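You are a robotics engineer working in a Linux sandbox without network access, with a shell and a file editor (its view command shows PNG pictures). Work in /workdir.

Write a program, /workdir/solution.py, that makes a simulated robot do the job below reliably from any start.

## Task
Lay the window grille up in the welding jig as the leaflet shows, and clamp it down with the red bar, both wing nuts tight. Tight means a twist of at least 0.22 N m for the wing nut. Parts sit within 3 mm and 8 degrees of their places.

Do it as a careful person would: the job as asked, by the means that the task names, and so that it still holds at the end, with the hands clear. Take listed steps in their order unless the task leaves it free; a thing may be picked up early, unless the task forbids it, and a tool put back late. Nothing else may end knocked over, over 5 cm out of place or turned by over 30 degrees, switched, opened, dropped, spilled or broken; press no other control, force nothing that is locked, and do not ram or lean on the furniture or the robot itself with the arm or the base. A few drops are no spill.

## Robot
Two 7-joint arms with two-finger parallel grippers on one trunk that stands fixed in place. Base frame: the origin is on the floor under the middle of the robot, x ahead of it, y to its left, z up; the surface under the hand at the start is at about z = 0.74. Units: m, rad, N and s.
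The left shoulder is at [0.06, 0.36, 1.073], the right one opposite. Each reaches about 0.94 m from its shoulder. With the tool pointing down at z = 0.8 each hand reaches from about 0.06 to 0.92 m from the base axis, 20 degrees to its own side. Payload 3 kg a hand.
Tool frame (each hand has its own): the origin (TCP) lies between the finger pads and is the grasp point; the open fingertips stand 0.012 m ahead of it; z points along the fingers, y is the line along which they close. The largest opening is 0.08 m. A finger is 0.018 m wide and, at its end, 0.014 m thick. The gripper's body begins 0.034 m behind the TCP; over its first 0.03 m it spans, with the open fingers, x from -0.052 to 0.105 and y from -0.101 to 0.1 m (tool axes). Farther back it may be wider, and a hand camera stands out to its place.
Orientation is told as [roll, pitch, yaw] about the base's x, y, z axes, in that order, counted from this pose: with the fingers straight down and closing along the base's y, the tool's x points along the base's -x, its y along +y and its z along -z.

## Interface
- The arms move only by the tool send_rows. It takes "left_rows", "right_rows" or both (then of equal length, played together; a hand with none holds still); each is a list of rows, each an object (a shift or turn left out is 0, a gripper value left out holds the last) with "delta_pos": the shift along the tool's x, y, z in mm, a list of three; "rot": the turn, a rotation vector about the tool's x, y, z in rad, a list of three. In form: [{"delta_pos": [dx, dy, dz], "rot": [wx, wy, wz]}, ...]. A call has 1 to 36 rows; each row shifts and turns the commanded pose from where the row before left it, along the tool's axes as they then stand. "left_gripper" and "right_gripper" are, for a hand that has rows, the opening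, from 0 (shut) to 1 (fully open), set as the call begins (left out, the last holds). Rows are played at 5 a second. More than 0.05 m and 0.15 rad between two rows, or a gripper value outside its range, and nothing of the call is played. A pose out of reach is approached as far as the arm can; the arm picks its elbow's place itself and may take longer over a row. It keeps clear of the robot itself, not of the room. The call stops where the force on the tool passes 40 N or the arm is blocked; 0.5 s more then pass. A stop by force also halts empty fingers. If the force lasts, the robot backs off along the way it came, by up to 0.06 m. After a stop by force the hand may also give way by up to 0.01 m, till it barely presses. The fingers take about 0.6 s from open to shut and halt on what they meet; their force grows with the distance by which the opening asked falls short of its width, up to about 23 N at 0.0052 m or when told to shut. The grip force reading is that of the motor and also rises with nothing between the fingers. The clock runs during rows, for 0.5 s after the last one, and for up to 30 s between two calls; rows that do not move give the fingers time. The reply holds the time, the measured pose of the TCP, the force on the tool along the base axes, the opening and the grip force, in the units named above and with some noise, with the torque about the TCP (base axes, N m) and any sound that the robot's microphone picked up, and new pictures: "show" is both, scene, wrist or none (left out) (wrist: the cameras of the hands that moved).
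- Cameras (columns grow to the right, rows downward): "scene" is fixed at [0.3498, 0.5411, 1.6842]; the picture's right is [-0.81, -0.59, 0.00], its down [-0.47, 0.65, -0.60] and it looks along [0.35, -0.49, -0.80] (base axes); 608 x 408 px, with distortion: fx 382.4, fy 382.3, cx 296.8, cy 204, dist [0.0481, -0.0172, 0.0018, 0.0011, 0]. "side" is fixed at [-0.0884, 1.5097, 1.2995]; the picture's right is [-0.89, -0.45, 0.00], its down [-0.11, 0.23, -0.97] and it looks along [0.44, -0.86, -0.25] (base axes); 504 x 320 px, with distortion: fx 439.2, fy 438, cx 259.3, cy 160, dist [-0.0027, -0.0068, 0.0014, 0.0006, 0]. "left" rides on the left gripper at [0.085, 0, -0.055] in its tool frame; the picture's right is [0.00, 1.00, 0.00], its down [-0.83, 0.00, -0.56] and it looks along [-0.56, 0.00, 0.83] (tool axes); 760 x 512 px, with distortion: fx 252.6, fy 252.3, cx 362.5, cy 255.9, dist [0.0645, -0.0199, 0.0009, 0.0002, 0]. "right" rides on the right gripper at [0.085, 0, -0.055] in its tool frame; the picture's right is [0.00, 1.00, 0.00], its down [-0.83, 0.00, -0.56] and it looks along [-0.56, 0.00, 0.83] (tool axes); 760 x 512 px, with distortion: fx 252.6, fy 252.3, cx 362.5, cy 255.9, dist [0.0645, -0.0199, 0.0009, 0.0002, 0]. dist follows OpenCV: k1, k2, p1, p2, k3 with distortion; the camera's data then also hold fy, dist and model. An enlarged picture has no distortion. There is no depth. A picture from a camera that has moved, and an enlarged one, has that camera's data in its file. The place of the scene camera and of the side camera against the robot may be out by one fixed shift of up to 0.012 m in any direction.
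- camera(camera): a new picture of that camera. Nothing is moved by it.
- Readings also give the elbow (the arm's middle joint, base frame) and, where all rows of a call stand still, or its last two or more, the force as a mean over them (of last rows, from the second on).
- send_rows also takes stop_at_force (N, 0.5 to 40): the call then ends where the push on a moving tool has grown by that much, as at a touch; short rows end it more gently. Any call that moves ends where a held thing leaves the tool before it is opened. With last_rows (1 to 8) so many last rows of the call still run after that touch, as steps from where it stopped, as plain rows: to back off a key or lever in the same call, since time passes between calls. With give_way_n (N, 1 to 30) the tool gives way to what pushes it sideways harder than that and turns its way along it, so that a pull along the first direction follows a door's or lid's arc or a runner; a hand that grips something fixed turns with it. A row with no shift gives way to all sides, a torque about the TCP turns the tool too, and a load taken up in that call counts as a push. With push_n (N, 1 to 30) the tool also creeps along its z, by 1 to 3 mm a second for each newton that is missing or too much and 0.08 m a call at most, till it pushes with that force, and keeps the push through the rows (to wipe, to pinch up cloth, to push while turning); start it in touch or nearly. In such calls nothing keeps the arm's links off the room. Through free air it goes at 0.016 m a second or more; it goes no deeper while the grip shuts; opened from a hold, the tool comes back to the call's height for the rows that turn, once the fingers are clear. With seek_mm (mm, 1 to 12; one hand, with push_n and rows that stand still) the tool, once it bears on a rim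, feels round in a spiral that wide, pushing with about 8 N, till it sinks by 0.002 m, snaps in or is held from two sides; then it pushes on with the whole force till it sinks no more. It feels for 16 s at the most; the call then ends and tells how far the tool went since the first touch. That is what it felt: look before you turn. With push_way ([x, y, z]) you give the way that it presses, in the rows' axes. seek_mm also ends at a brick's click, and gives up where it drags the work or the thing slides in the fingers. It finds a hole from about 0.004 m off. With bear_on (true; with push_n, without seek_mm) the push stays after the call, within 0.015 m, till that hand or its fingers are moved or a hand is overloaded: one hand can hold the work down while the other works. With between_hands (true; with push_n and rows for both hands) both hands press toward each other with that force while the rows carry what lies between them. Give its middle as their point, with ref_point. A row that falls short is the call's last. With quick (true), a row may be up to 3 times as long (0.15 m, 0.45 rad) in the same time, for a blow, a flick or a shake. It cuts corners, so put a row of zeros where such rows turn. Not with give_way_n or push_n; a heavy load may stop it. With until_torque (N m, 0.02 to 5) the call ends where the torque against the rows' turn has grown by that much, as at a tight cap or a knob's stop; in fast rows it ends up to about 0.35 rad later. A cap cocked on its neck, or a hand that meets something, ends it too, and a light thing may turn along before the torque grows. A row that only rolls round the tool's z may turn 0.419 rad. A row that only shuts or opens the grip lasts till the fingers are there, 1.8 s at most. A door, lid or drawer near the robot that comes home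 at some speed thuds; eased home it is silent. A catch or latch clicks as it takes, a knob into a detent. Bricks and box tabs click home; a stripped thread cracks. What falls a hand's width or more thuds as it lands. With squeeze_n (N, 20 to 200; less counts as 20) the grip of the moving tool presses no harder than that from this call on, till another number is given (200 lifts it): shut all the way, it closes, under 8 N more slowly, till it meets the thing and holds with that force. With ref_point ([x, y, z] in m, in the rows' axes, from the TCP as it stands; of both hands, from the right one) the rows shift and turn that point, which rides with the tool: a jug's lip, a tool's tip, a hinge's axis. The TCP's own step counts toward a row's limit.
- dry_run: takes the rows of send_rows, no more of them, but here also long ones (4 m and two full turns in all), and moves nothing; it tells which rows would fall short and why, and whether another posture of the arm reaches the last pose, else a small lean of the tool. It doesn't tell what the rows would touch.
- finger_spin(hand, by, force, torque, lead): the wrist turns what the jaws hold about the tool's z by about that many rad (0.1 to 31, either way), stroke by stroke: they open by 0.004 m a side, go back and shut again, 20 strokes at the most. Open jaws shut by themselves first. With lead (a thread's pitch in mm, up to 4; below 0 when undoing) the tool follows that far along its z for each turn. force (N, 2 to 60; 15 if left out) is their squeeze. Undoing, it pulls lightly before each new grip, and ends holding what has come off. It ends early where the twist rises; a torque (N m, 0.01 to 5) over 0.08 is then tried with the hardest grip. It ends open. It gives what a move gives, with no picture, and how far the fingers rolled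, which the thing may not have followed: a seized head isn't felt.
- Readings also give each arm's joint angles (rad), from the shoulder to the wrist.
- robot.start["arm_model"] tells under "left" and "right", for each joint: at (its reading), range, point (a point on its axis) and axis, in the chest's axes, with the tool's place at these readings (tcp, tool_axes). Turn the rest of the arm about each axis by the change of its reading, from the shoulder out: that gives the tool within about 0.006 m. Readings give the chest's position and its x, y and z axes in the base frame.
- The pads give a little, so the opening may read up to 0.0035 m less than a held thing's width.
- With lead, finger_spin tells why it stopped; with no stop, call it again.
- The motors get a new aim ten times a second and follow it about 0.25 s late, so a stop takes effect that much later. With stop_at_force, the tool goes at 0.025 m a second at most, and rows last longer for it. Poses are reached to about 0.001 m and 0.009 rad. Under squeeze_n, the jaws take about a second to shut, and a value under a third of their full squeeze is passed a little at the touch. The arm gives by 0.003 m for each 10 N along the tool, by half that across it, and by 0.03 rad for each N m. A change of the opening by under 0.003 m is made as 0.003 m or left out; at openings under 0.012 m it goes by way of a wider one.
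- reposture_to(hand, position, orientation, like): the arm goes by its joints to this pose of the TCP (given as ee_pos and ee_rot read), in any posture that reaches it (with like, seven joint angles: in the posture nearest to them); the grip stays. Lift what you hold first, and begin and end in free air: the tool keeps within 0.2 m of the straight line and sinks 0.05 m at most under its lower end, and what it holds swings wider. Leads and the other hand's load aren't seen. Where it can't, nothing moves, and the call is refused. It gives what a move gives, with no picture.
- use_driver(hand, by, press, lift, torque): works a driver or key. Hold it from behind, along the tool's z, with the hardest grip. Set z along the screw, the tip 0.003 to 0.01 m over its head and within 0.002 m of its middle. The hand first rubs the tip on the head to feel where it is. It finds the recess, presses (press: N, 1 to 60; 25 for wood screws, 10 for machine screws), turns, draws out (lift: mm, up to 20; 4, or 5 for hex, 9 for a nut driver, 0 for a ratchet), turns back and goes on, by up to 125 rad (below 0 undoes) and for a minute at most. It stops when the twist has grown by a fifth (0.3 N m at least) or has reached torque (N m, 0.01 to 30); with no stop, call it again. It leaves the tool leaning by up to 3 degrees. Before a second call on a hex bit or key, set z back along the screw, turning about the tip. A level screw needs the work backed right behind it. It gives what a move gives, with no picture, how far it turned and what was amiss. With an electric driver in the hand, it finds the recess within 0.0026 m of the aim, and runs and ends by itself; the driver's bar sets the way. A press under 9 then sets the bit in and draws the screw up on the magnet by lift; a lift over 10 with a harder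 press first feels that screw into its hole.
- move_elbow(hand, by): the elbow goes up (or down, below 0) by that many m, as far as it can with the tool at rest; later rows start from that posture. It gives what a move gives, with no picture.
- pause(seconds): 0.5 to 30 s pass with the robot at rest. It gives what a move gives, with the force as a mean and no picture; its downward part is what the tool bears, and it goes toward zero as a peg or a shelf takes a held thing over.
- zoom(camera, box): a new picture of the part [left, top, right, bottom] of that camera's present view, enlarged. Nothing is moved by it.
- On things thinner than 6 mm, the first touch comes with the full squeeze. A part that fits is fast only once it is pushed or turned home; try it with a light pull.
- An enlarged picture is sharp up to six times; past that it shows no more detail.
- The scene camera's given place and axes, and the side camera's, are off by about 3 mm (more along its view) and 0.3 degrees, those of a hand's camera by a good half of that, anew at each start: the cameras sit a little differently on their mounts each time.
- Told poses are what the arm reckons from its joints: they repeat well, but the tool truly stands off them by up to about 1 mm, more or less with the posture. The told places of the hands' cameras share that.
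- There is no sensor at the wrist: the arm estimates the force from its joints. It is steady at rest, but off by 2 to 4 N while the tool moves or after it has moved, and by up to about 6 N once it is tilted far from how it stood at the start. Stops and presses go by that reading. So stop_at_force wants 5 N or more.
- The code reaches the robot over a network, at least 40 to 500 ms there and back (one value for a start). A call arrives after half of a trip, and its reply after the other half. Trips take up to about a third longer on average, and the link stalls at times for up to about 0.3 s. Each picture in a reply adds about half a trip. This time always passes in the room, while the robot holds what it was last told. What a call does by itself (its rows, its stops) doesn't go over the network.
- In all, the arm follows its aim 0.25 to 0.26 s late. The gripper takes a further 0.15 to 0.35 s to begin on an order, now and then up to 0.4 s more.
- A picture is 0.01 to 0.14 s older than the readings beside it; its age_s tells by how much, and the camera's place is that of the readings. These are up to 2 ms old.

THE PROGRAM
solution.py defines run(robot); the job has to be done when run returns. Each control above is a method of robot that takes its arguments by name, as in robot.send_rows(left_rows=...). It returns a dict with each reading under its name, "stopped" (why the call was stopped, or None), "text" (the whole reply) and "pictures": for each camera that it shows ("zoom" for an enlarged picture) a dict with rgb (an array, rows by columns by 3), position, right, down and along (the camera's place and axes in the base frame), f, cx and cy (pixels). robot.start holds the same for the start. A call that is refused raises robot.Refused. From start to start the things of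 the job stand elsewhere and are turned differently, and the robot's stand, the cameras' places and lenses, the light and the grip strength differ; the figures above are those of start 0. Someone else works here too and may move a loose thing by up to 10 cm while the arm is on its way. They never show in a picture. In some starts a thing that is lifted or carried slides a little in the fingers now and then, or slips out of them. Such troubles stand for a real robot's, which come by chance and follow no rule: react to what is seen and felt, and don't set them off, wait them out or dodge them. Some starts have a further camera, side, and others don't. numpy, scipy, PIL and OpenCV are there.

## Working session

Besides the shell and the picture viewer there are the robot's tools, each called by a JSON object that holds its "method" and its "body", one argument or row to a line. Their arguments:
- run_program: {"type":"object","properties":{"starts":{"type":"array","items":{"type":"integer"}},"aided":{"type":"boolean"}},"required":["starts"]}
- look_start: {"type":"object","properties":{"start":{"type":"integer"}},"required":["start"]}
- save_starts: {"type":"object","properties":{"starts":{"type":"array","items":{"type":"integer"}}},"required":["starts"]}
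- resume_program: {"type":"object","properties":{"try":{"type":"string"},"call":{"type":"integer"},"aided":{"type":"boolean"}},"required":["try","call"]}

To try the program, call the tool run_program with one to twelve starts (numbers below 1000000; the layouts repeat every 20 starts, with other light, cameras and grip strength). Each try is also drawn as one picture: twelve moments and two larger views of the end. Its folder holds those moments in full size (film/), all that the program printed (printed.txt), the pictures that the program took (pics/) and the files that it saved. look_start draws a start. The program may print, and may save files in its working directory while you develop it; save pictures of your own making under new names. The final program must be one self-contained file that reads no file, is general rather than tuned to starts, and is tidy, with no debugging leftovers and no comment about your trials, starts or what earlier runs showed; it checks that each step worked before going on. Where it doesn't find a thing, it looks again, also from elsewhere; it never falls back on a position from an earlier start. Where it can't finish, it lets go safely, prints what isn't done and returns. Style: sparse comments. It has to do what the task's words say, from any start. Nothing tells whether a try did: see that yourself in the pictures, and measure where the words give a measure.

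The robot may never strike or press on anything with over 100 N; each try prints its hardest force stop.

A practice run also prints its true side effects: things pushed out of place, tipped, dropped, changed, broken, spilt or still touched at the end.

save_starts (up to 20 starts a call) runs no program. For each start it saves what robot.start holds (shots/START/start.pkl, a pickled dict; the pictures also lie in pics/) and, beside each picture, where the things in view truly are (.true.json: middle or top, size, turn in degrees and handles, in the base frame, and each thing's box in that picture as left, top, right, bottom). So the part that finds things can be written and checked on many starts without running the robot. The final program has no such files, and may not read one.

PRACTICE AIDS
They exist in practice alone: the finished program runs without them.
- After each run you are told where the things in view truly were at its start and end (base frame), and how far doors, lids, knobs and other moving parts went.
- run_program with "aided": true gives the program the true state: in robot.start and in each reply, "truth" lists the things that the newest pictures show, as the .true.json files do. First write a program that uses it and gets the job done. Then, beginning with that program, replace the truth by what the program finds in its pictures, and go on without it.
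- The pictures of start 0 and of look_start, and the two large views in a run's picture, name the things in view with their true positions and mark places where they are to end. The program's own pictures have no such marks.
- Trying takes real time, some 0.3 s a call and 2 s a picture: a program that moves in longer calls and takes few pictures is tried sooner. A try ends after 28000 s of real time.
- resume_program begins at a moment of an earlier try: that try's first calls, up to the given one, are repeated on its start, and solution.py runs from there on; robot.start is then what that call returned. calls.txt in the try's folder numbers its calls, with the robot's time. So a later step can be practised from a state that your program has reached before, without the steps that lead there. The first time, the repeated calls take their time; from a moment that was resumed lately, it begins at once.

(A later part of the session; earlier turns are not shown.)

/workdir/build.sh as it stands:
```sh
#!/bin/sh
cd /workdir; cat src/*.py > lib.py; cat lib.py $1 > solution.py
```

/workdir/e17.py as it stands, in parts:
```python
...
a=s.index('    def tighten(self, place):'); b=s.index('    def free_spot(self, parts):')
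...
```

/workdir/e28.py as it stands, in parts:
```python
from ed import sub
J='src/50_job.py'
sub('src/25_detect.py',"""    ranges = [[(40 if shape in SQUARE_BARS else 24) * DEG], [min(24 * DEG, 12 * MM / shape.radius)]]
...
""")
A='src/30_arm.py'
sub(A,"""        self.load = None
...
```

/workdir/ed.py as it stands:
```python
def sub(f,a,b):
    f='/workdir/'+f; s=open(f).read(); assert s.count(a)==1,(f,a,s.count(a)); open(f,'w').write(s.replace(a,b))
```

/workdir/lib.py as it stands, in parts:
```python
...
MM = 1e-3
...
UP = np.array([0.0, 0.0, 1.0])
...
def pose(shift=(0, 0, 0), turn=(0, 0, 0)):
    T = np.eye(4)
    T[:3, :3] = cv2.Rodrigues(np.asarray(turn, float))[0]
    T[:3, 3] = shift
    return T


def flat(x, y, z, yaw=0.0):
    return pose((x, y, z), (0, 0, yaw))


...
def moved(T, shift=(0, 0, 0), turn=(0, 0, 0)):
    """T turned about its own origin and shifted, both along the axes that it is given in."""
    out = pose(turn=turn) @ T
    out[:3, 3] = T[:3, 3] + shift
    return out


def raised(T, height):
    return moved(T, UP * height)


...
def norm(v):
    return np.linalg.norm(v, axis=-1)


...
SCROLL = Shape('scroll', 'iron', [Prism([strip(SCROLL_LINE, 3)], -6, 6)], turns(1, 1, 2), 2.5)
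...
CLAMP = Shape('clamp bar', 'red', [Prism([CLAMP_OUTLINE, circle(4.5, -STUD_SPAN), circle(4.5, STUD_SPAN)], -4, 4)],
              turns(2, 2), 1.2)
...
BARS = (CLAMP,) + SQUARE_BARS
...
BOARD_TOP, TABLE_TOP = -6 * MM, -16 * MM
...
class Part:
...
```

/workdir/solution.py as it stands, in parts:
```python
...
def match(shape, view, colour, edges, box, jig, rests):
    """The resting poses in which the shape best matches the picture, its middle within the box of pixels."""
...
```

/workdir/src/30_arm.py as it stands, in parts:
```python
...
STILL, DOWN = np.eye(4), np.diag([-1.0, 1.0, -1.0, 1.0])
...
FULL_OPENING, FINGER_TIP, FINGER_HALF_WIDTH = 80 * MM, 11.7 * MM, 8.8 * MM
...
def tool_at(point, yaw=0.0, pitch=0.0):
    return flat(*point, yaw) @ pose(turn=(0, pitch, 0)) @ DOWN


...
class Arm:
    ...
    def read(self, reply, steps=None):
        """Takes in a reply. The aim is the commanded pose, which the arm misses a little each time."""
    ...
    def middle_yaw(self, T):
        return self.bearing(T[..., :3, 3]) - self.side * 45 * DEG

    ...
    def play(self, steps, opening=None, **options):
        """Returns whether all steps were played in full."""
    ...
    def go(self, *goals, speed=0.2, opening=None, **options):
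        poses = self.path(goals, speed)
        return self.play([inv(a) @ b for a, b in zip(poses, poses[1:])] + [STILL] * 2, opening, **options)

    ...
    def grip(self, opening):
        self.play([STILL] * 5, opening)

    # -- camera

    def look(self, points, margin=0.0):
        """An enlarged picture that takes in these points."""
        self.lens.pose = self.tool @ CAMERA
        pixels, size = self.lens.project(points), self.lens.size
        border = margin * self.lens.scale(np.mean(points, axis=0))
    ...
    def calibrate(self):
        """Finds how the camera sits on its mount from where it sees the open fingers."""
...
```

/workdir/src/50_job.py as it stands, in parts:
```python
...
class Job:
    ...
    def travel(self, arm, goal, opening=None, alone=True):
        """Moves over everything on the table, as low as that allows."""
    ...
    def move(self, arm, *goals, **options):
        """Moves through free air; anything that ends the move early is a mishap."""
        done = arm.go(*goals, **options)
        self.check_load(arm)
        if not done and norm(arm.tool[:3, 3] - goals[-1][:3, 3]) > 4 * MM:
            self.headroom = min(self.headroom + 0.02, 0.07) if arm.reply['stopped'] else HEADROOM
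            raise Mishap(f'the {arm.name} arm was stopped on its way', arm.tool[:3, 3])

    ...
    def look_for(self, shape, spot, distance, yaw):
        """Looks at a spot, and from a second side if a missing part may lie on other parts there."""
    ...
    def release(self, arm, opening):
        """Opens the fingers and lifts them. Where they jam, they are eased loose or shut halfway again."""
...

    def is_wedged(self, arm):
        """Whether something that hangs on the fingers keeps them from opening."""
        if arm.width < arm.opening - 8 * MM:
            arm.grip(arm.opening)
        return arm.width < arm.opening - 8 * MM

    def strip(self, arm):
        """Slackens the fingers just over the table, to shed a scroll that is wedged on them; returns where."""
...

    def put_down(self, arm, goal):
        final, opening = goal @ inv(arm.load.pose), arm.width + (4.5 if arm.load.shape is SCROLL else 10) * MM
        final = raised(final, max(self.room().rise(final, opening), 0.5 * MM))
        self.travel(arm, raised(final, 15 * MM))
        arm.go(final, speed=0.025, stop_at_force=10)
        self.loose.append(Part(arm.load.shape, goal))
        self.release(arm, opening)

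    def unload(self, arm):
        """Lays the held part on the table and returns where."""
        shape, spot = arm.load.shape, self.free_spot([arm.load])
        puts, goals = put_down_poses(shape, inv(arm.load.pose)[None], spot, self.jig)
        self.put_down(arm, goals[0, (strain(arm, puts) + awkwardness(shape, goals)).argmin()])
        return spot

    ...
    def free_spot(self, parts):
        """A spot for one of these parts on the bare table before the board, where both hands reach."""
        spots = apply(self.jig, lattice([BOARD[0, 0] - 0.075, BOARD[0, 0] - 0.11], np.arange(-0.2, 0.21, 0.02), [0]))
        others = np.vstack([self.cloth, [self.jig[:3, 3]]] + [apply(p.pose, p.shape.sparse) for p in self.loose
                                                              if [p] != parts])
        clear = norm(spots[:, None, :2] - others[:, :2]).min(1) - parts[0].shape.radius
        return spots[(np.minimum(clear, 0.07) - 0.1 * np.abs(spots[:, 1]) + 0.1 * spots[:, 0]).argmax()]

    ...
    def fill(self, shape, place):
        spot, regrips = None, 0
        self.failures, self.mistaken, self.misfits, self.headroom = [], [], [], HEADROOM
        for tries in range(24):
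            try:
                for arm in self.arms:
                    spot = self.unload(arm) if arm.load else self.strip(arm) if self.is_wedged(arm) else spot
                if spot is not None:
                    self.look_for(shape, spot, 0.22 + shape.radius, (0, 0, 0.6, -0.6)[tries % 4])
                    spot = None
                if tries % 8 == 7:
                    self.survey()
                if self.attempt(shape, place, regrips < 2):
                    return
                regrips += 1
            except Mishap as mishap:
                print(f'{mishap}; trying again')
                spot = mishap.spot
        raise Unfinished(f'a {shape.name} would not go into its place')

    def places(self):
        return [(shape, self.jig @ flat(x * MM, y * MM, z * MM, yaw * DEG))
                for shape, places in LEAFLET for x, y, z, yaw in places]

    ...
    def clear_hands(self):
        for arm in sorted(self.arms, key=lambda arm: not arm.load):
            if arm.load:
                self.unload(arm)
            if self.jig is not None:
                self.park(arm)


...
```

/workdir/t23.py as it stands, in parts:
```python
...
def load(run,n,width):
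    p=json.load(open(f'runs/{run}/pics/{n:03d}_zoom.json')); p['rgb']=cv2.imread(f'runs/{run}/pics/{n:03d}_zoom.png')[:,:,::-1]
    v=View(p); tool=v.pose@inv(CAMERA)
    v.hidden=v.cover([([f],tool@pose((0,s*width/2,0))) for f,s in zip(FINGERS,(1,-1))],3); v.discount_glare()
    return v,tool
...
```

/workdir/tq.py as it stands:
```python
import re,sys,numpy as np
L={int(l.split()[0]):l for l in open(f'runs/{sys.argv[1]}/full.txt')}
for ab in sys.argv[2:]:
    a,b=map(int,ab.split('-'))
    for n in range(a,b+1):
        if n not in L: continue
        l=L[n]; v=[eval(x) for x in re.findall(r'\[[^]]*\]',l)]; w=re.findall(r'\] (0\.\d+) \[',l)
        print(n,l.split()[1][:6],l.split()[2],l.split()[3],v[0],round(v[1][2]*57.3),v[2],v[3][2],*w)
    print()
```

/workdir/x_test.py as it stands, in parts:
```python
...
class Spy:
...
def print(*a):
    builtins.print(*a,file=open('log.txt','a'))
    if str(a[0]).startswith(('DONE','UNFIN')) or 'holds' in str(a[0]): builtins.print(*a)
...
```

```bash
cd /workdir; export OMP_NUM_THREADS=1; cat > e29.py <<'EOF'
from ed import sub
J='src/50_job.py'; A='src/30_arm.py'
s=open(J).read(); a=s.index('    def is_wedged('); b=s.index('    def put_down(')
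open(J,'w').write(s[:a]+s[b:])
sub(J,"""        \"\"\"Lays the held part on the table and returns where.\"\"\"
""","""        \"\"\"Lays what the hand carries on the table and returns where.\"\"\"
        if not arm.load:
            return self.shed(arm)
""")
sub(J,"""    def unload(self, arm):
""","""    def shed(self, arm):
        \"\"\"Slackens the fingers just over the table until a scroll that is wedged on them stays behind.\"\"\"
        spot = self.free_spot([Part(SCROLL, arm.tool)])
        low = tool_at(spot + UP * (TABLE_TOP + FINGER_TIP + 6 * MM), arm.middle_yaw(pose(spot)))
        self.travel(arm, raised(low, 0.1))
        for slack in (6, 3, 9):
            arm.go(low, speed=0.025, stop_at_force=10)
            arm.grip(arm.width - slack * MM)
            self.move(arm, raised(low, 0.06), speed=0.05)
            arm.grip(FULL_OPENING)
            if not arm.carries():
                break
        return spot

    def unload(self, arm):
""")
sub(J,"self.unload(arm) if arm.load else self.strip(arm) if self.is_wedged(arm) else spot","self.unload(arm) if arm.carries() else spot")
sub(J,"""            if arm.load:
                self.unload(arm)
""","""            if arm.carries():
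                self.unload(arm)
""")
sub(A,"""        self.play([STILL] * 5, opening)
""","""        self.play([STILL] * 5, opening)

    def carries(self):
        \"\"\"Whether the hand holds a part, or something is wedged on the fingers and keeps them from opening.\"\"\"
        if not self.load and self.width < self.opening - 8 * MM:
            self.grip(self.opening)
        return bool(self.load) or self.width < self.opening - 8 * MM
""")
EOF
python e29.py; awk 'length>120' src/*.py; diff bak/src055/50_job.py src/50_job.py; cat x_dev.py > x_test.py; cat >> x_test.py <<'EOF'
def run(robot):
    j = Job(Spy(robot)); j.jig = flat(.7073, -.0252, .756); a = j.arms[0]
    for b in j.arms: b.border = j.jig[1, 3] - .2 * b.side
    P = [(s, T) for s, T in j.places() if s in BARS and s is not CLAMP or s is SCROLL]
    mine = min(P, key=lambda p: norm(p[1][:3, 3] - [.664, .045, .762]))
    j.placed = [Part(s, T) for s, T in P if T is not mine[1]]
    down = a.tool
    j.release(a, .020); print('DONE release', a.width, Spy.n)
    a.grip(FULL_OPENING); print('DONE carries after release', a.carries(), a.width)
    for b in j.arms: b.calibrate()
    a.grip(.019); a.go(raised(down, .017), speed=.05); a.go(moved(down, (0, .0007, 0)), speed=.025, stop_at_force=10)
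    a.grip(FULL_OPENING); a.go(raised(down, .05), speed=.05); print('DONE wedged on purpose', a.carries(), a.width)
    spot = j.unload(a) if a.carries() else mine[1][:3, 3]
    print('DONE shed', a.carries(), a.width, Spy.n)
    j.look_for(SCROLL, spot, .26, 0)
    j.fill(*mine); j.clear_hands(); print('DONE', Spy.n)
EOF
sh build.sh x_test.py; python -c "import solution"
```

```text
287,288c287,288
<         """Opens the fingers, but not so far that they wedge inside the part, and lifts them."""
<         arm.load, held = None, arm.width
---
>         """Opens the fingers and lifts them. Where they jam, they are eased loose or shut halfway again."""
>         arm.load, held, here = None, arm.width, arm.tool
290c290,293
<         if arm.width < opening - 1.5 * MM:
---
>         for shift in ((1, 0, -1), (-1, 0, -1), (0, 0, -5)):
>             if arm.width < min(held + 3 * MM, opening - 1.5 * MM):
>                 arm.go(here @ pose(np.array(shift) * MM), speed=0.01, opening=opening)
>         if held + 4.5 * MM < arm.width < opening - 1.5 * MM:
292c295
<         arm.go(raised(arm.tool, 0.012), raised(arm.tool, 0.04), speed=0.05)
---
>         arm.go(raised(here, 0.012), raised(here, 0.04), speed=0.05)
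301a305,318
>     def shed(self, arm):
>         """Slackens the fingers just over the table until a scroll that is wedged on them stays behind."""
>         spot = self.free_spot([Part(SCROLL, arm.tool)])
>         low = tool_at(spot + UP * (TABLE_TOP + FINGER_TIP + 6 * MM), arm.middle_yaw(pose(spot)))
>         self.travel(arm, raised(low, 0.1))
>         for slack in (6, 3, 9):
>             arm.go(low, speed=0.025, stop_at_force=10)
>             arm.grip(arm.width - slack * MM)
>             self.move(arm, raised(low, 0.06), speed=0.05)
>             arm.grip(FULL_OPENING)
>             if not arm.carries():
>                 break
>         return spot
> 
303c320,322
<         """Lays the held part on the table and returns where."""
---
>         """Lays what the hand carries on the table and returns where."""
>         if not arm.load:
>             return self.shed(arm)
646c665
<                     spot = self.unload(arm) if arm.load else spot
---
>                     spot = self.unload(arm) if arm.carries() else spot
698c717
<             if arm.load:
---
>             if arm.carries():
```

{"method": "resume_program", "body": {
  "try": "056_start222",
  "call": 248
}}

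```text
start 222: the program ran to its end; ended at 682 s after 40 calls; force stops 0; side effects: none; picture: runs/058_start222/film.png
truly, at the start (base frame, m): long rail middle [0.674, 0.431, 0.746], turned -89.0 degrees; long rail middle [0.687, 0.318, 0.756], turned -89.0 degrees; plain bar middle [0.725, 0.229, 0.756], turned -90.0 degrees; plain bar middle [0.725, 0.265, 0.756], turned -90.0 degrees; twisted bar middle [0.725, 0.157, 0.756], turned -90.0 degrees; twisted bar middle [0.725, 0.193, 0.756], turned -90.0 degrees; iron scroll middle [0.823, -0.235, 0.756], turned -90.0 degrees; iron scroll middle [0.889, -0.33, 0.755], turned 29.0 degrees; iron scroll middle [0.811, -0.442, 0.756], turned 15.0 degrees; iron scroll middle [0.709, -0.235, 0.756], turned -90.0 degrees; iron ring middle [0.703, -0.329, 0.756], turned 85.0 degrees; iron ring middle [0.723, -0.407, 0.756], turned -90.0 degrees; brass diamond middle [0.529, -0.153, 0.746], turned -16.0 degrees; brass spear tip middle [0.483, -0.353, 0.746], turned -150.0 degrees; brass spear tip middle [0.44, -0.156, 0.746], turned -19.0 degrees; clamp bar middle [0.725, 0.377, 0.754], turned -90.0 degrees
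truly, at the end (base frame, m): long rail middle [0.616, -0.024, 0.762], turned -180.0 degrees; long rail middle [0.798, -0.025, 0.762], turned -180.0 degrees; plain bar middle [0.708, 0.079, 0.762], turned 90.0 degrees; plain bar middle [0.707, -0.129, 0.762], turned -90.0 degrees; twisted bar middle [0.707, 0.009, 0.762], turned -90.0 degrees; twisted bar middle [0.708, -0.059, 0.762], turned -90.0 degrees; iron scroll middle [0.748, 0.045, 0.762], turned -90.0 degrees; iron scroll middle [0.665, 0.045, 0.762], turned -90.0 degrees; iron scroll middle [0.749, -0.094, 0.762], turned 90.0 degrees; iron scroll middle [0.665, -0.095, 0.762], turned 90.0 degrees; iron ring middle [0.703, -0.329, 0.756], turned 85.0 degrees; iron ring middle [0.723, -0.407, 0.756], turned -90.0 degrees; brass diamond middle [0.529, -0.153, 0.746], turned -16.0 degrees; brass spear tip middle [0.483, -0.353, 0.746], turned -150.0 degrees; brass spear tip middle [0.44, -0.156, 0.746], turned -19.0 degrees; clamp bar middle [0.725, 0.377, 0.754], turned -90.0 degrees
DONE release 0.0203 5
DONE carries after release False 0.0794
DONE wedged on purpose True 0.0265
DONE shed False 0.0794 20
DONE 40
```

```bash
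cd /workdir; export OMP_NUM_THREADS=1; python tq.py 058_start222 3-20; grep -v " track " runs/058_start222/log.txt | cut -c1-150; sh build.sh; python -c "import solution; print('ok')"; grep -n "pickle\|open(\|truth\|Spy" solution.py; mkdir -p bak/src059; cp src/*.py bak/src059/
```

```text
3 send_r l 586.7 [0.6633, 0.036, 0.772] -91 [-0.2, -5.1, -1.7] 0.03 0.0162
4 send_r l 588.0 [0.6629, 0.037, 0.7724] -91 [0.3, -5.4, -0.8] -0.05 0.0203
5 send_r l 590.5 [0.6628, 0.0373, 0.8118] -91 [-0.8, -1.5, -2.4] 0.04 0.0203
6 send_r l 593.3 [0.6628, 0.0372, 0.8117] -91 [-0.8, -1.5, -2.3] 0.04 0.0794
9 send_r l 596.7 [0.6628, 0.0372, 0.8117] -91 [-0.8, -1.5, -2.3] 0.04 0.0189
10 send_r l 598.6 [0.6625, 0.0372, 0.788] -91 [0.7, -1.6, -1.1] 0.13 0.0189
11 send_r l 600.7 [0.6632, 0.0362, 0.772] -91 [0.5, -5.2, -0.3] 0.08 0.0189
12 send_r l 609.2 [0.6633, 0.0367, 0.7728] -91 [1.8, -4.0, 2.4] -0.01 0.0262
13 send_r l 611.7 [0.6629, 0.0373, 0.8209] -91 [0.1, -1.7, -2.4] 0.03 0.0265
14 send_r l 614.1 [0.6624, 0.0366, 0.8215] -91 [0.4, -0.7, -2.0] 0.05 0.0265
15 send_r l 615.8 [0.6626, 0.0371, 0.8208] -91 [0.0, -1.2, -2.1] 0.05 0.0265
16 send_r l 619.0 [0.4895, -0.0047, 0.8563] -85 [-0.8, -1.8, -2.4] 0.1 0.0267
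17 send_r l 624.4 [0.489, -0.0049, 0.7566] -85 [-0.4, -1.9, -2.1] 0.02 0.027
18 send_r l 627.5 [0.4896, -0.0043, 0.7561] -85 [0.9, -0.6, -0.7] 0.12 0.0211
19 send_r l 630.1 [0.4895, -0.0049, 0.8168] -85 [-0.3, -1.3, -2.2] 0.14 0.0211
20 send_r l 632.5 [0.4894, -0.0048, 0.8169] -85 [-0.1, -1.1, -2.5] 0.13 0.0794

DONE release 0.0203 5
DONE carries after release False 0.0794
DONE wedged on purpose True 0.0265
DONE shed False 0.0794 20
  #23 observe sc68 di98 sp98 wi64/t175
#23 == 9 scroll cpu6 mem387
  #23 pick r c0.8 at[490.1  -1.  746. ] t0 g0/0/16 o19 tcp8 p-0 roll0 sl77 to [665.1  43.8]
  #25 again 0.93 [-0.9  4.2 -1.6][ 0.  -0.  -0.5] 
  #28 grip 15.7
  #31 register 0.84 n245 [-1.3 -0.5 -2.2][ 0.  -0.   0.3]
  #35 lower True [0.  0.4 0.3][ 0.1  0.  -0.2] F[0.1, 1.3, 3.0] w15.4 partz 6.3
  #39 inspect 0.7 0.94 [0.3 0.7 0. ][ 0. -0. -0.] 
DONE 40
ok
```

{"method": "run_program", "body": {
  "starts": [242,243,249,247,250]
}}

```text
start 242: the program ran to its end; ended at 1447 s after 534 calls; force stops 0; side effects: none; picture: runs/059_start242/film.png
truly, at the start (base frame, m): long rail middle [0.674, 0.431, 0.746], turned -89.0 degrees; long rail middle [0.687, 0.318, 0.756], turned -89.0 degrees; plain bar middle [0.725, 0.229, 0.756], turned -90.0 degrees; plain bar middle [0.725, 0.265, 0.756], turned -90.0 degrees; twisted bar middle [0.725, 0.157, 0.756], turned -90.0 degrees; twisted bar middle [0.725, 0.193, 0.756], turned -90.0 degrees; iron scroll middle [0.823, -0.235, 0.756], turned -90.0 degrees; iron scroll middle [0.889, -0.33, 0.755], turned 29.0 degrees; iron scroll middle [0.811, -0.442, 0.756], turned 15.0 degrees; iron scroll middle [0.709, -0.235, 0.756], turned -90.0 degrees; iron ring middle [0.703, -0.329, 0.756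], turned 85.0 degrees; iron ring middle [0.723, -0.407, 0.756], turned -90.0 degrees; brass diamond middle [0.529, -0.153, 0.746], turned -16.0 degrees; brass spear tip middle [0.483, -0.353, 0.746], turned -150.0 degrees; brass spear tip middle [0.44, -0.156, 0.746], turned -19.0 degrees; clamp bar middle [0.725, 0.377, 0.754], turned -90.0 degrees
truly, at the end (base frame, m): long rail middle [0.616, -0.025, 0.762], turned -180.0 degrees; long rail middle [0.797, -0.025, 0.762], turned 0.0 degrees; plain bar middle [0.707, -0.129, 0.762], turned -90.0 degrees; plain bar middle [0.707, 0.079, 0.762], turned -90.0 degrees; twisted bar middle [0.707, 0.01, 0.762], turned -90.0 degrees; twisted bar middle [0.707, -0.06, 0.762], turned -90.0 degrees; iron scroll middle [0.749, 0.044, 0.762], turned -90.0 degrees; iron scroll middle [0.664, 0.045, 0.762], turned -89.0 degrees; iron scroll middle [0.749, -0.094, 0.762], turned 90.0 degrees; iron scroll middle [0.664, -0.094, 0.762], turned 90.0 degrees; iron ring middle [0.65, -0.025, 0.762], turned 55.0 degrees; iron ring middle [0.763, -0.024, 0.762], turned -126.0 degrees; brass diamond middle [0.707, -0.025, 0.762], turned 0.0 degrees; brass spear tip middle [0.824, -0.059, 0.762], turned -90.0 degrees; brass spear tip middle [0.823, 0.01, 0.762], turned -90.0 degrees; clamp bar middle [0.707, -0.024, 0.772], turned -180.0 degrees
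the long rail needs another grip; trying again
the plain bar slipped out of the fingers; trying again
the wing nut slipped out of the fingers; trying again
the wing nut needs another grip; trying again
the grip on the wing nut failed; trying again
the grip on the wing nut failed; trying again
the wing nut slipped out of the fingers; trying again
the right wing nut holds 0.46 N m
the left wing nut holds 0.41 N m
The grille is laid up and clamped, and both wing nuts are tight.

start 243: the program ran to its end; ended at 1243 s after 461 calls; force stops 0; side effects: none; picture: runs/059_start243/film.png
truly, at the start (base frame, m): long rail middle [0.725, 0.301, 0.756], turned -90.0 degrees; long rail middle [0.725, 0.337, 0.756], turned -90.0 degrees; plain bar middle [0.725, 0.229, 0.756], turned -90.0 degrees; plain bar middle [0.81, 0.264, 0.756], turned 89.0 degrees; twisted bar middle [0.76, 0.159, 0.756], turned -96.0 degrees; twisted bar middle [0.725, 0.193, 0.756], turned -90.0 degrees; iron scroll middle [0.823, -0.235, 0.756], turned -90.0 degrees; iron scroll middle [0.823, -0.321, 0.756], turned -90.0 degrees; iron scroll middle [0.894, -0.399, 0.754], turned 79.0 degrees; iron scroll middle [0.709, -0.235, 0.756], turned -90.0 degrees; iron ring middle [0.73, -0.353, 0.756], turned -54.0 degrees; iron ring middle [0.705, -0.467, 0.753], turned 37.0 degrees; brass diamond middle [0.554, -0.155, 0.753], turned -83.0 degrees; brass spear tip middle [0.554, -0.443, 0.752], turned -56.0 degrees; brass spear tip middle [0.656, -0.368, 0.756], turned 161.0 degrees; clamp bar middle [0.725, 0.377, 0.754], turned -90.0 degrees
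truly, at the end (base frame, m): long rail middle [0.616, -0.025, 0.762], turned 180.0 degrees; long rail middle [0.797, -0.025, 0.762], turned 180.0 degrees; plain bar middle [0.706, -0.129, 0.762], turned -90.0 degrees; plain bar middle [0.706, 0.079, 0.762], turned 90.0 degrees; twisted bar middle [0.707, -0.06, 0.762], turned -90.0 degrees; twisted bar middle [0.707, 0.01, 0.762], turned -90.0 degrees; iron scroll middle [0.749, 0.044, 0.762], turned -90.0 degrees; iron scroll middle [0.749, -0.094, 0.762], turned 90.0 degrees; iron scroll middle [0.665, 0.044, 0.762], turned -90.0 degrees; iron scroll middle [0.664, -0.095, 0.762], turned 90.0 degrees; iron ring middle [0.763, -0.025, 0.762], turned -85.0 degrees; iron ring middle [0.65, -0.025, 0.762], turned -52.0 degrees; brass diamond middle [0.707, -0.024, 0.762], turned 0.0 degrees; brass spear tip middle [0.824, 0.009, 0.762], turned -90.0 degrees; brass spear tip middle [0.824, -0.06, 0.762], turned -90.0 degrees; clamp bar middle [0.707, -0.025, 0.772], turned 180.0 degrees
the right wing nut holds 0.38 N m
the left wing nut holds 0.74 N m
The grille is laid up and clamped, and both wing nuts are tight.

start 249: the program ran to its end; ended at 1625 s after 549 calls; force stops 0; side effects: none; picture: runs/059_start249/film.png
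truly, at the start (base frame, m): long rail middle [0.746, 0.294, 0.756], turned 95.0 degrees; long rail middle [0.775, 0.337, 0.756], turned -90.0 degrees; plain bar middle [0.775, 0.229, 0.756], turned -90.0 degrees; plain bar middle [0.8, 0.419, 0.746], turned -90.0 degrees; twisted bar middle [0.775, 0.157, 0.756], turned -90.0 degrees; twisted bar middle [0.775, 0.193, 0.756], turned -90.0 degrees; iron scroll middle [0.873, -0.235, 0.756], turned -90.0 degrees; iron scroll middle [0.912, -0.342, 0.756], turned 128.0 degrees; iron scroll middle [0.907, -0.462, 0.754], turned 4.0 degrees; iron scroll middle [0.759, -0.235, 0.756], turned -90.0 degrees; iron ring middle [0.773, -0.321, 0.756], turned -90.0 degrees; iron ring middle [0.806, -0.444, 0.756], turned 15.0 degrees; brass diamond middle [0.551, -0.151, 0.746], turned -112.0 degrees; brass spear tip middle [0.606, -0.376, 0.751], turned -16.0 degrees; brass spear tip middle [0.569, -0.238, 0.746], turned 114.0 degrees; clamp bar middle [0.775, 0.377, 0.754], turned -90.0 degrees
truly, at the end (base frame, m): long rail middle [0.666, -0.025, 0.762], turned 0.0 degrees; long rail middle [0.847, -0.025, 0.762], turned 180.0 degrees; plain bar middle [0.756, -0.129, 0.762], turned 90.0 degrees; plain bar middle [0.757, 0.079, 0.762], turned -90.0 degrees; twisted bar middle [0.757, 0.01, 0.762], turned -90.0 degrees; twisted bar middle [0.757, -0.06, 0.762], turned 90.0 degrees; iron scroll middle [0.715, -0.094, 0.762], turned 90.0 degrees; iron scroll middle [0.715, 0.045, 0.762], turned -95.0 degrees; iron scroll middle [0.799, 0.044, 0.762], turned -90.0 degrees; iron scroll middle [0.799, -0.095, 0.762], turned 90.0 degrees; iron ring middle [0.7, -0.025, 0.762], turned -134.0 degrees; iron ring middle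 [0.813, -0.025, 0.762], turned -25.0 degrees; brass diamond middle [0.756, -0.025, 0.762], turned 180.0 degrees; brass spear tip middle [0.874, 0.009, 0.762], turned -90.0 degrees; brass spear tip middle [0.874, -0.059, 0.762], turned -90.0 degrees; clamp bar middle [0.757, -0.024, 0.772], turned 180.0 degrees
the scroll is not where it was; trying again
the scroll slipped out of the fingers; trying again
the spear tip needs another grip; trying again
the right wing nut holds 0.44 N m
the left wing nut holds 0.91 N m
The grille is laid up and clamped, and both wing nuts are tight.

start 247: the program ran to its end; ended at 1257 s after 469 calls; force stops 0; side effects: none; picture: runs/059_start247/film.png
truly, at the start (base frame, m): long rail middle [0.725, 0.301, 0.756], turned -90.0 degrees; long rail middle [0.725, 0.337, 0.756], turned -90.0 degrees; plain bar middle [0.725, 0.229, 0.756], turned -90.0 degrees; plain bar middle [0.725, 0.265, 0.756], turned -90.0 degrees; twisted bar middle [0.725, 0.157, 0.756], turned -90.0 degrees; twisted bar middle [0.725, 0.193, 0.756], turned -90.0 degrees; iron scroll middle [0.823, -0.235, 0.756], turned -90.0 degrees; iron scroll middle [0.894, -0.343, 0.754], turned -65.0 degrees; iron scroll middle [0.891, -0.466, 0.753], turned -4.0 degrees; iron scroll middle [0.709, -0.235, 0.756], turned -90.0 degrees; iron ring middle [0.723, -0.321, 0.756], turned -90.0 degrees; iron ring middle [0.723, -0.407, 0.756], turned -90.0 degrees; brass diamond middle [0.609, -0.235, 0.756], turned -90.0 degrees; brass spear tip middle [0.447, -0.254, 0.746], turned 111.0 degrees; brass spear tip middle [0.601, -0.406, 0.756], turned -24.0 degrees; clamp bar middle [0.646, 0.423, 0.744], turned 91.0 degrees
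truly, at the end (base frame, m): long rail middle [0.616, -0.025, 0.762], turned 180.0 degrees; long rail middle [0.797, -0.025, 0.762], turned 180.0 degrees; plain bar middle [0.707, -0.128, 0.762], turned -90.0 degrees; plain bar middle [0.707, 0.079, 0.762], turned -90.0 degrees; twisted bar middle [0.707, 0.01, 0.762], turned -90.0 degrees; twisted bar middle [0.707, -0.06, 0.762], turned -90.0 degrees; iron scroll middle [0.664, -0.094, 0.762], turned 90.0 degrees; iron scroll middle [0.749, 0.044, 0.762], turned -90.0 degrees; iron scroll middle [0.664, 0.045, 0.762], turned -90.0 degrees; iron scroll middle [0.749, -0.094, 0.762], turned 90.0 degrees; iron ring middle [0.763, -0.025, 0.762], turned -135.0 degrees; iron ring middle [0.65, -0.025, 0.762], turned -129.0 degrees; brass diamond middle [0.707, -0.025, 0.762], turned -90.0 degrees; brass spear tip middle [0.824, 0.01, 0.762], turned -90.0 degrees; brass spear tip middle [0.824, -0.059, 0.762], turned -89.0 degrees; clamp bar middle [0.707, -0.025, 0.772], turned 0.0 degrees
the clamp bar is not where it was; trying again
the wing nut is not where it was; trying again
the wing nut needs another grip; trying again
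the right wing nut holds 0.66 N m
the left wing nut holds 1.04 N m
The grille is laid up and clamped, and both wing nuts are tight.

start 250: the program ran to its end; ended at 1301 s after 445 calls; force stops 0; side effects: none; picture: runs/059_start250/film.png
truly, at the start (base frame, m): long rail middle [0.675, 0.351, 0.756], turned -90.0 degrees; long rail middle [0.675, 0.387, 0.756], turned -90.0 degrees; plain bar middle [0.675, 0.279, 0.756], turned -90.0 degrees; plain bar middle [0.675, 0.315, 0.756], turned -90.0 degrees; twisted bar middle [0.675, 0.207, 0.756], turned -90.0 degrees; twisted bar middle [0.675, 0.243, 0.756], turned -90.0 degrees; iron scroll middle [0.773, -0.185, 0.756], turned -90.0 degrees; iron scroll middle [0.773, -0.271, 0.756], turned -90.0 degrees; iron scroll middle [0.821, -0.409, 0.755], turned -28.0 degrees; iron scroll middle [0.659, -0.185, 0.756], turned -90.0 degrees; iron ring middle [0.673, -0.271, 0.756], turned -90.0 degrees; iron ring middle [0.674, -0.394, 0.756], turned 163.0 degrees; brass diamond middle [0.42, -0.195, 0.746], turned 39.0 degrees; brass spear tip middle [0.601, -0.274, 0.756], turned 108.0 degrees; brass spear tip middle [0.391, -0.31, 0.746], turned 156.0 degrees; clamp bar middle [0.675, 0.427, 0.754], turned -90.0 degrees
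truly, at the end (base frame, m): long rail middle [0.565, 0.025, 0.762], turned 180.0 degrees; long rail middle [0.747, 0.025, 0.762], turned 180.0 degrees; plain bar middle [0.656, -0.079, 0.762], turned -90.0 degrees; plain bar middle [0.656, 0.129, 0.762], turned -90.0 degrees; twisted bar middle [0.656, -0.01, 0.762], turned -90.0 degrees; twisted bar middle [0.657, 0.06, 0.762], turned -90.0 degrees; iron scroll middle [0.615, 0.094, 0.762], turned -90.0 degrees; iron scroll middle [0.613, -0.044, 0.762], turned 90.0 degrees; iron scroll middle [0.698, -0.045, 0.762], turned 90.0 degrees; iron scroll middle [0.699, 0.094, 0.762], turned -90.0 degrees; iron ring middle [0.599, 0.024, 0.762], turned -121.0 degrees; iron ring middle [0.712, 0.025, 0.762], turned 104.0 degrees; brass diamond middle [0.656, 0.025, 0.762], turned 0.0 degrees; brass spear tip middle [0.773, -0.009, 0.762], turned -90.0 degrees; brass spear tip middle [0.773, 0.06, 0.762], turned -90.0 degrees; clamp bar middle [0.656, 0.025, 0.772], turned 180.0 degrees
the long rail is not where it was; trying again
the scroll slipped out of the fingers; trying again
the spear tip slipped out of the fingers; trying again
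the wing nut needs another grip; trying again
the right wing nut holds 0.40 N m
the left wing nut holds 0.79 N m
The grille is laid up and clamped, and both wing nuts are tight.
```

```bash
cd /workdir; cmp solution.py <(cat bak/src059/*.py) && echo same
```

```text
same
```

{"method": "run_program", "body": {
  "starts": [240,245,246,251,255]
}}

```text
start 240: the program ran to its end; ended at 1395 s after 490 calls; force stops 1, the hardest at 42 N; side effects: none; picture: runs/060_start240/film.png
truly, at the start (base frame, m): long rail middle [0.725, 0.301, 0.756], turned -90.0 degrees; long rail middle [0.725, 0.337, 0.756], turned -90.0 degrees; plain bar middle [0.725, 0.229, 0.756], turned -90.0 degrees; plain bar middle [0.725, 0.265, 0.756], turned -90.0 degrees; twisted bar middle [0.725, 0.157, 0.756], turned -90.0 degrees; twisted bar middle [0.725, 0.193, 0.756], turned -90.0 degrees; iron scroll middle [0.823, -0.235, 0.756], turned -90.0 degrees; iron scroll middle [0.823, -0.321, 0.756], turned -90.0 degrees; iron scroll middle [0.883, -0.419, 0.756], turned -45.0 degrees; iron scroll middle [0.709, -0.235, 0.756], turned -90.0 degrees; iron ring middle [0.723, -0.321, 0.756], turned -90.0 degrees; iron ring middle [0.758, -0.434, 0.756], turned -13.0 degrees; brass diamond middle [0.609, -0.235, 0.756], turned -90.0 degrees; brass spear tip middle [0.431, -0.252, 0.746], turned -68.0 degrees; brass spear tip middle [0.524, -0.202, 0.746], turned -38.0 degrees; clamp bar middle [0.727, 0.392, 0.754], turned 83.0 degrees
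truly, at the end (base frame, m): long rail middle [0.616, -0.025, 0.762], turned -180.0 degrees; long rail middle [0.798, -0.025, 0.762], turned 180.0 degrees; plain bar middle [0.706, -0.128, 0.762], turned -90.0 degrees; plain bar middle [0.706, 0.079, 0.762], turned -90.0 degrees; twisted bar middle [0.707, 0.01, 0.762], turned -90.0 degrees; twisted bar middle [0.707, -0.06, 0.762], turned -90.0 degrees; iron scroll middle [0.749, 0.044, 0.762], turned -90.0 degrees; iron scroll middle [0.749, -0.094, 0.762], turned 90.0 degrees; iron scroll middle [0.665, 0.044, 0.762], turned -90.0 degrees; iron scroll middle [0.664, -0.094, 0.762], turned 90.0 degrees; iron ring middle [0.65, -0.025, 0.762], turned -125.0 degrees; iron ring middle [0.763, -0.024, 0.762], turned -53.0 degrees; brass diamond middle [0.707, -0.024, 0.762], turned -90.0 degrees; brass spear tip middle [0.824, 0.01, 0.762], turned -90.0 degrees; brass spear tip middle [0.824, -0.059, 0.762], turned -90.0 degrees; clamp bar middle [0.707, -0.024, 0.772], turned 0.0 degrees
the twisted bar slipped out of the fingers; trying again
the wing nut needs another grip; trying again
the wing nut is stuck; trying again
the right wing nut holds 0.44 N m
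the left wing nut holds 0.90 N m
The grille is laid up and clamped, and both wing nuts are tight.

start 245: the program ran to its end; ended at 1351 s after 421 calls; force stops 0; side effects: none; picture: runs/060_start245/film.png
truly, at the start (base frame, m): long rail middle [0.675, 0.351, 0.756], turned -90.0 degrees; long rail middle [0.675, 0.387, 0.756], turned -90.0 degrees; plain bar middle [0.675, 0.279, 0.756], turned -90.0 degrees; plain bar middle [0.675, 0.315, 0.756], turned -90.0 degrees; twisted bar middle [0.744, 0.209, 0.756], turned -90.0 degrees; twisted bar middle [0.675, 0.243, 0.756], turned -90.0 degrees; iron scroll middle [0.763, -0.174, 0.756], turned 103.0 degrees; iron scroll middle [0.825, -0.273, 0.756], turned 73.0 degrees; iron scroll middle [0.788, -0.362, 0.756], turned 86.0 degrees; iron scroll middle [0.659, -0.185, 0.756], turned -90.0 degrees; iron ring middle [0.673, -0.271, 0.756], turned -90.0 degrees; iron ring middle [0.69, -0.396, 0.756], turned 127.0 degrees; brass diamond middle [0.411, -0.182, 0.746], turned -102.0 degrees; brass spear tip middle [0.408, -0.339, 0.746], turned 110.0 degrees; brass spear tip middle [0.604, -0.306, 0.756], turned -116.0 degrees; clamp bar middle [0.675, 0.427, 0.754], turned -90.0 degrees
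truly, at the end (base frame, m): long rail middle [0.748, 0.024, 0.762], turned -180.0 degrees; long rail middle [0.566, 0.024, 0.762], turned -180.0 degrees; plain bar middle [0.657, -0.079, 0.762], turned -90.0 degrees; plain bar middle [0.656, 0.129, 0.762], turned -90.0 degrees; twisted bar middle [0.657, 0.06, 0.762], turned -90.0 degrees; twisted bar middle [0.657, -0.01, 0.762], turned -90.0 degrees; iron scroll middle [0.614, 0.094, 0.762], turned -90.0 degrees; iron scroll middle [0.699, -0.044, 0.762], turned 90.0 degrees; iron scroll middle [0.615, -0.044, 0.762], turned 90.0 degrees; iron scroll middle [0.7, 0.094, 0.762], turned -90.0 degrees; iron ring middle [0.6, 0.025, 0.762], turned -115.0 degrees; iron ring middle [0.713, 0.025, 0.762], turned 99.0 degrees; brass diamond middle [0.657, 0.025, 0.762], turned -90.0 degrees; brass spear tip middle [0.774, 0.06, 0.762], turned -90.0 degrees; brass spear tip middle [0.774, -0.01, 0.762], turned -90.0 degrees; clamp bar middle [0.657, 0.025, 0.772], turned -180.0 degrees
the right wing nut holds 0.59 N m
the left wing nut holds 0.93 N m
The grille is laid up and clamped, and both wing nuts are tight.

start 246: the program ran to its end; ended at 1379 s after 488 calls; force stops 0; side effects: none; picture: runs/060_start246/film.png
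truly, at the start (base frame, m): long rail middle [0.775, 0.351, 0.756], turned -90.0 degrees; long rail middle [0.775, 0.387, 0.756], turned -90.0 degrees; plain bar middle [0.775, 0.279, 0.756], turned -90.0 degrees; plain bar middle [0.775, 0.315, 0.756], turned -90.0 degrees; twisted bar middle [0.775, 0.207, 0.756], turned -90.0 degrees; twisted bar middle [0.775, 0.243, 0.756], turned -90.0 degrees; iron scroll middle [0.873, -0.185, 0.756], turned -90.0 degrees; iron scroll middle [0.901, -0.273, 0.756], turned 66.0 degrees; iron scroll middle [0.87, -0.415, 0.754], turned 174.0 degrees; iron scroll middle [0.744, -0.182, 0.756], turned 180.0 degrees; iron ring middle [0.773, -0.271, 0.756], turned -90.0 degrees; iron ring middle [0.74, -0.415, 0.753], turned 167.0 degrees; brass diamond middle [0.547, -0.401, 0.746], turned 30.0 degrees; brass spear tip middle [0.479, -0.284, 0.746], turned -57.0 degrees; brass spear tip middle [0.603, -0.261, 0.751], turned -8.0 degrees; clamp bar middle [0.775, 0.427, 0.754], turned -90.0 degrees
truly, at the end (base frame, m): long rail middle [0.847, 0.024, 0.762], turned 180.0 degrees; long rail middle [0.666, 0.025, 0.762], turned 180.0 degrees; plain bar middle [0.756, 0.129, 0.762], turned -90.0 degrees; plain bar middle [0.756, -0.079, 0.762], turned -90.0 degrees; twisted bar middle [0.757, -0.01, 0.762], turned -90.0 degrees; twisted bar middle [0.757, 0.06, 0.762], turned -90.0 degrees; iron scroll middle [0.713, -0.045, 0.762], turned 86.0 degrees; iron scroll middle [0.799, 0.095, 0.762], turned -90.0 degrees; iron scroll middle [0.715, 0.094, 0.762], turned -90.0 degrees; iron scroll middle [0.799, -0.044, 0.762], turned 90.0 degrees; iron ring middle [0.813, 0.025, 0.762], turned -129.0 degrees; iron ring middle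 [0.7, 0.025, 0.762], turned 82.0 degrees; brass diamond middle [0.756, 0.025, 0.762], turned 0.0 degrees; brass spear tip middle [0.873, -0.009, 0.762], turned -91.0 degrees; brass spear tip middle [0.873, 0.06, 0.762], turned -90.0 degrees; clamp bar middle [0.757, 0.025, 0.772], turned -180.0 degrees
the spear tip needs another grip; trying again
the right wing nut holds 0.80 N m
the left wing nut holds 0.70 N m
The grille is laid up and clamped, and both wing nuts are tight.

start 251: the program ran to its end; ended at 1290 s after 428 calls; force stops 1, the hardest at 40 N; side effects: none; picture: runs/060_start251/film.png
truly, at the start (base frame, m): long rail middle [0.642, 0.42, 0.746], turned 88.0 degrees; long rail middle [0.675, 0.337, 0.756], turned -90.0 degrees; plain bar middle [0.675, 0.229, 0.756], turned -90.0 degrees; plain bar middle [0.675, 0.265, 0.756], turned -90.0 degrees; twisted bar middle [0.675, 0.157, 0.756], turned -90.0 degrees; twisted bar middle [0.675, 0.193, 0.756], turned -90.0 degrees; iron scroll middle [0.773, -0.235, 0.756], turned -90.0 degrees; iron scroll middle [0.773, -0.321, 0.756], turned -90.0 degrees; iron scroll middle [0.81, -0.417, 0.756], turned 163.0 degrees; iron scroll middle [0.659, -0.235, 0.756], turned -90.0 degrees; iron ring middle [0.673, -0.321, 0.756], turned -90.0 degrees; iron ring middle [0.638, -0.47, 0.752], turned -174.0 degrees; brass diamond middle [0.508, -0.255, 0.754], turned -76.0 degrees; brass spear tip middle [0.577, -0.23, 0.756], turned -178.0 degrees; brass spear tip middle [0.609, -0.365, 0.756], turned 73.0 degrees; clamp bar middle [0.675, 0.377, 0.754], turned -90.0 degrees
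truly, at the end (base frame, m): long rail middle [0.566, -0.025, 0.762], turned 0.0 degrees; long rail middle [0.748, -0.025, 0.762], turned -180.0 degrees; plain bar middle [0.656, -0.129, 0.762], turned -90.0 degrees; plain bar middle [0.656, 0.079, 0.762], turned -90.0 degrees; twisted bar middle [0.657, 0.01, 0.762], turned -90.0 degrees; twisted bar middle [0.657, -0.06, 0.762], turned -90.0 degrees; iron scroll middle [0.614, 0.044, 0.762], turned -90.0 degrees; iron scroll middle [0.614, -0.095, 0.762], turned 90.0 degrees; iron scroll middle [0.7, -0.094, 0.762], turned 90.0 degrees; iron scroll middle [0.699, 0.045, 0.762], turned -90.0 degrees; iron ring middle [0.6, -0.026, 0.762], turned -132.0 degrees; iron ring middle [0.713, -0.026, 0.762], turned 147.0 degrees; brass diamond middle [0.657, -0.025, 0.762], turned -90.0 degrees; brass spear tip middle [0.774, 0.01, 0.762], turned -90.0 degrees; brass spear tip middle [0.774, -0.06, 0.762], turned -90.0 degrees; clamp bar middle [0.657, -0.025, 0.772], turned -180.0 degrees
the long rail is not where it was; trying again
the long rail is not where it was; trying again
the right wing nut holds 0.36 N m
the left wing nut holds 0.69 N m
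The grille is laid up and clamped, and both wing nuts are tight.

start 255: the program ran to its end; ended at 1365 s after 484 calls; force stops 0; side effects: none; picture: runs/060_start255/film.png
truly, at the start (base frame, m): long rail middle [0.725, 0.251, 0.756], turned -90.0 degrees; long rail middle [0.725, 0.287, 0.756], turned -90.0 degrees; plain bar middle [0.725, 0.179, 0.756], turned -90.0 degrees; plain bar middle [0.725, 0.215, 0.756], turned -90.0 degrees; twisted bar middle [0.725, 0.107, 0.756], turned -90.0 degrees; twisted bar middle [0.725, 0.143, 0.756], turned -90.0 degrees; iron scroll middle [0.823, -0.285, 0.756], turned -90.0 degrees; iron scroll middle [0.851, -0.367, 0.756], turned -88.0 degrees; iron scroll middle [0.834, -0.469, 0.756], turned 157.0 degrees; iron scroll middle [0.719, -0.273, 0.756], turned 87.0 degrees; iron ring middle [0.723, -0.371, 0.756], turned -90.0 degrees; iron ring middle [0.737, -0.452, 0.756], turned 129.0 degrees; brass diamond middle [0.622, -0.438, 0.756], turned -51.0 degrees; brass spear tip middle [0.426, -0.456, 0.746], turned 33.0 degrees; brass spear tip middle [0.518, -0.412, 0.746], turned -62.0 degrees; clamp bar middle [0.725, 0.327, 0.754], turned -90.0 degrees
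truly, at the end (base frame, m): long rail middle [0.798, -0.075, 0.762], turned -180.0 degrees; long rail middle [0.616, -0.075, 0.762], turned -180.0 degrees; plain bar middle [0.706, 0.029, 0.762], turned 90.0 degrees; plain bar middle [0.708, -0.179, 0.762], turned 90.0 degrees; twisted bar middle [0.707, -0.11, 0.762], turned 90.0 degrees; twisted bar middle [0.707, -0.04, 0.762], turned -90.0 degrees; iron scroll middle [0.664, -0.006, 0.762], turned -90.0 degrees; iron scroll middle [0.749, -0.006, 0.762], turned -90.0 degrees; iron scroll middle [0.664, -0.145, 0.762], turned 91.0 degrees; iron scroll middle [0.749, -0.145, 0.762], turned 90.0 degrees; iron ring middle [0.65, -0.075, 0.762], turned -127.0 degrees; iron ring middle [0.763, -0.074, 0.762], turned 92.0 degrees; brass diamond middle [0.707, -0.075, 0.762], turned 0.0 degrees; brass spear tip middle [0.825, -0.11, 0.762], turned -90.0 degrees; brass spear tip middle [0.824, -0.04, 0.762], turned -90.0 degrees; clamp bar middle [0.707, -0.075, 0.772], turned -180.0 degrees
the plain bar is not where it was; trying again
the plain bar slipped out of the fingers; trying again
the right arm was stopped on its way; trying again
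the right wing nut holds 0.33 N m
the left wing nut holds 0.92 N m
The grille is laid up and clamped, and both wing nuts are tight.
```

```bash
cd /workdir; export OMP_NUM_THREADS=1; cp solution.py bak/solution_059.py; python - <<'EOF'
import glob,json,re
for run in ('060_start255','060_start240'):
    fs=sorted(glob.glob(f'runs/{run}/pics/*_zoom.json'),key=lambda f:int(f.split('/')[-1].split('_')[0]))
    calls=[l.split() for l in open(f'runs/{run}/calls.txt') if re.match(r'\d+ ',l)]
    z=[c for c in calls if c[3]=='zoom']
    print(run,len(fs),len(z))
    for f,c in list(zip(fs,z))[(55 if '255' in run else 85):]:
        d=json.load(open(f)); print(f.split('/')[-1][:-10],'c'+c[0],[round(x,2) for x in d['position']],end=' | ')
    print()
EOF
```

```text
060_start255 101 101
278 c237 [0.67, -0.5, 0.86] | 284 c243 [0.68, -0.08, 0.85] | 287 c245 [0.68, -0.08, 0.85] | 296 c254 [0.67, -0.17, 0.96] | 302 c259 [0.67, -0.17, 0.96] | 304 c261 [0.65, -0.42, 0.86] | 310 c267 [0.56, -0.08, 0.85] | 312 c269 [0.56, -0.07, 0.85] | 322 c278 [0.55, -0.17, 0.96] | 324 c280 [0.54, -0.43, 0.86] | 330 c286 [0.65, -0.13, 0.85] | 332 c288 [0.65, -0.14, 0.85] | 341 c296 [0.61, -0.17, 0.96] | 343 c298 [0.48, -0.53, 0.84] | 349 c304 [0.73, -0.11, 0.84] | 357 c311 [0.73, -0.2, 0.96] | 359 c313 [0.47, -0.49, 0.83] | 365 c319 [0.74, -0.09, 0.84] | 367 c321 [0.74, -0.09, 0.84] | 376 c329 [0.49, 0.0, 1.0] | 379 c332 [0.43, -0.07, 0.83] | 385 c338 [0.73, -0.04, 0.83] | 387 c340 [0.73, -0.04, 0.83] | 395 c347 [0.73, -0.13, 0.96] | 397 c349 [0.6, -0.18, 1.01] | 400 c352 [0.6, 0.33, 0.85] | 407 c359 [0.69, 0.05, 0.87] | 409 c361 [0.69, 0.05, 0.86] | 418 c369 [0.61, 0.02, 0.97] | 421 c372 [0.45, -0.27, 0.85] | 427 c378 [0.75, -0.28, 0.87] | 429 c380 [0.75, -0.28, 0.87] | 441 c389 [0.74, -0.13, 0.89] |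 442 c390 [0.74, -0.13, 0.89] | 450 c398 [0.48, -0.23, 0.85] | 456 c404 [0.77, -0.0, 0.88] | 458 c406 [0.77, -0.0, 0.88] | 467 c413 [0.69, 0.14, 0.9] | 470 c416 [0.68, 0.14, 0.89] | 477 c423 [0.75, 0.13, 0.89] | 486 c432 [0.66, -0.28, 0.89] | 494 c439 [0.69, -0.12, 0.88] | 501 c446 [0.64, -0.26, 0.89] | 512 c457 [0.66, -0.13, 0.89] | 522 c466 [0.68, 0.14, 0.89] | 533 c477 [0.76, 0.12, 0.89] | 
060_start240 104 104
423 c372 [0.74, -0.08, 0.89] | 424 c373 [0.74, -0.08, 0.89] | 432 c381 [0.45, -0.39, 0.84] | 434 c383 [0.45, -0.39, 0.84] | 443 c391 [0.54, -0.4, 1.0] | 445 c393 [0.48, -0.41, 0.86] | 455 c403 [0.49, -0.01, 0.98] | 458 c406 [0.42, 0.04, 0.85] | 465 c412 [0.62, 0.13, 0.87] | 467 c414 [0.62, 0.13, 0.87] | 476 c421 [0.75, 0.03, 0.89] | 477 c422 [0.75, 0.03, 0.89] | 484 c429 [0.7, 0.19, 0.89] | 493 c438 [0.67, -0.23, 0.89] | 501 c445 [0.68, -0.07, 0.88] | 508 c452 [0.67, -0.23, 0.88] | 519 c463 [0.63, -0.11, 0.88] | 529 c472 [0.67, 0.18, 0.89] | 540 c483 [0.71, 0.19, 0.89] | 
```

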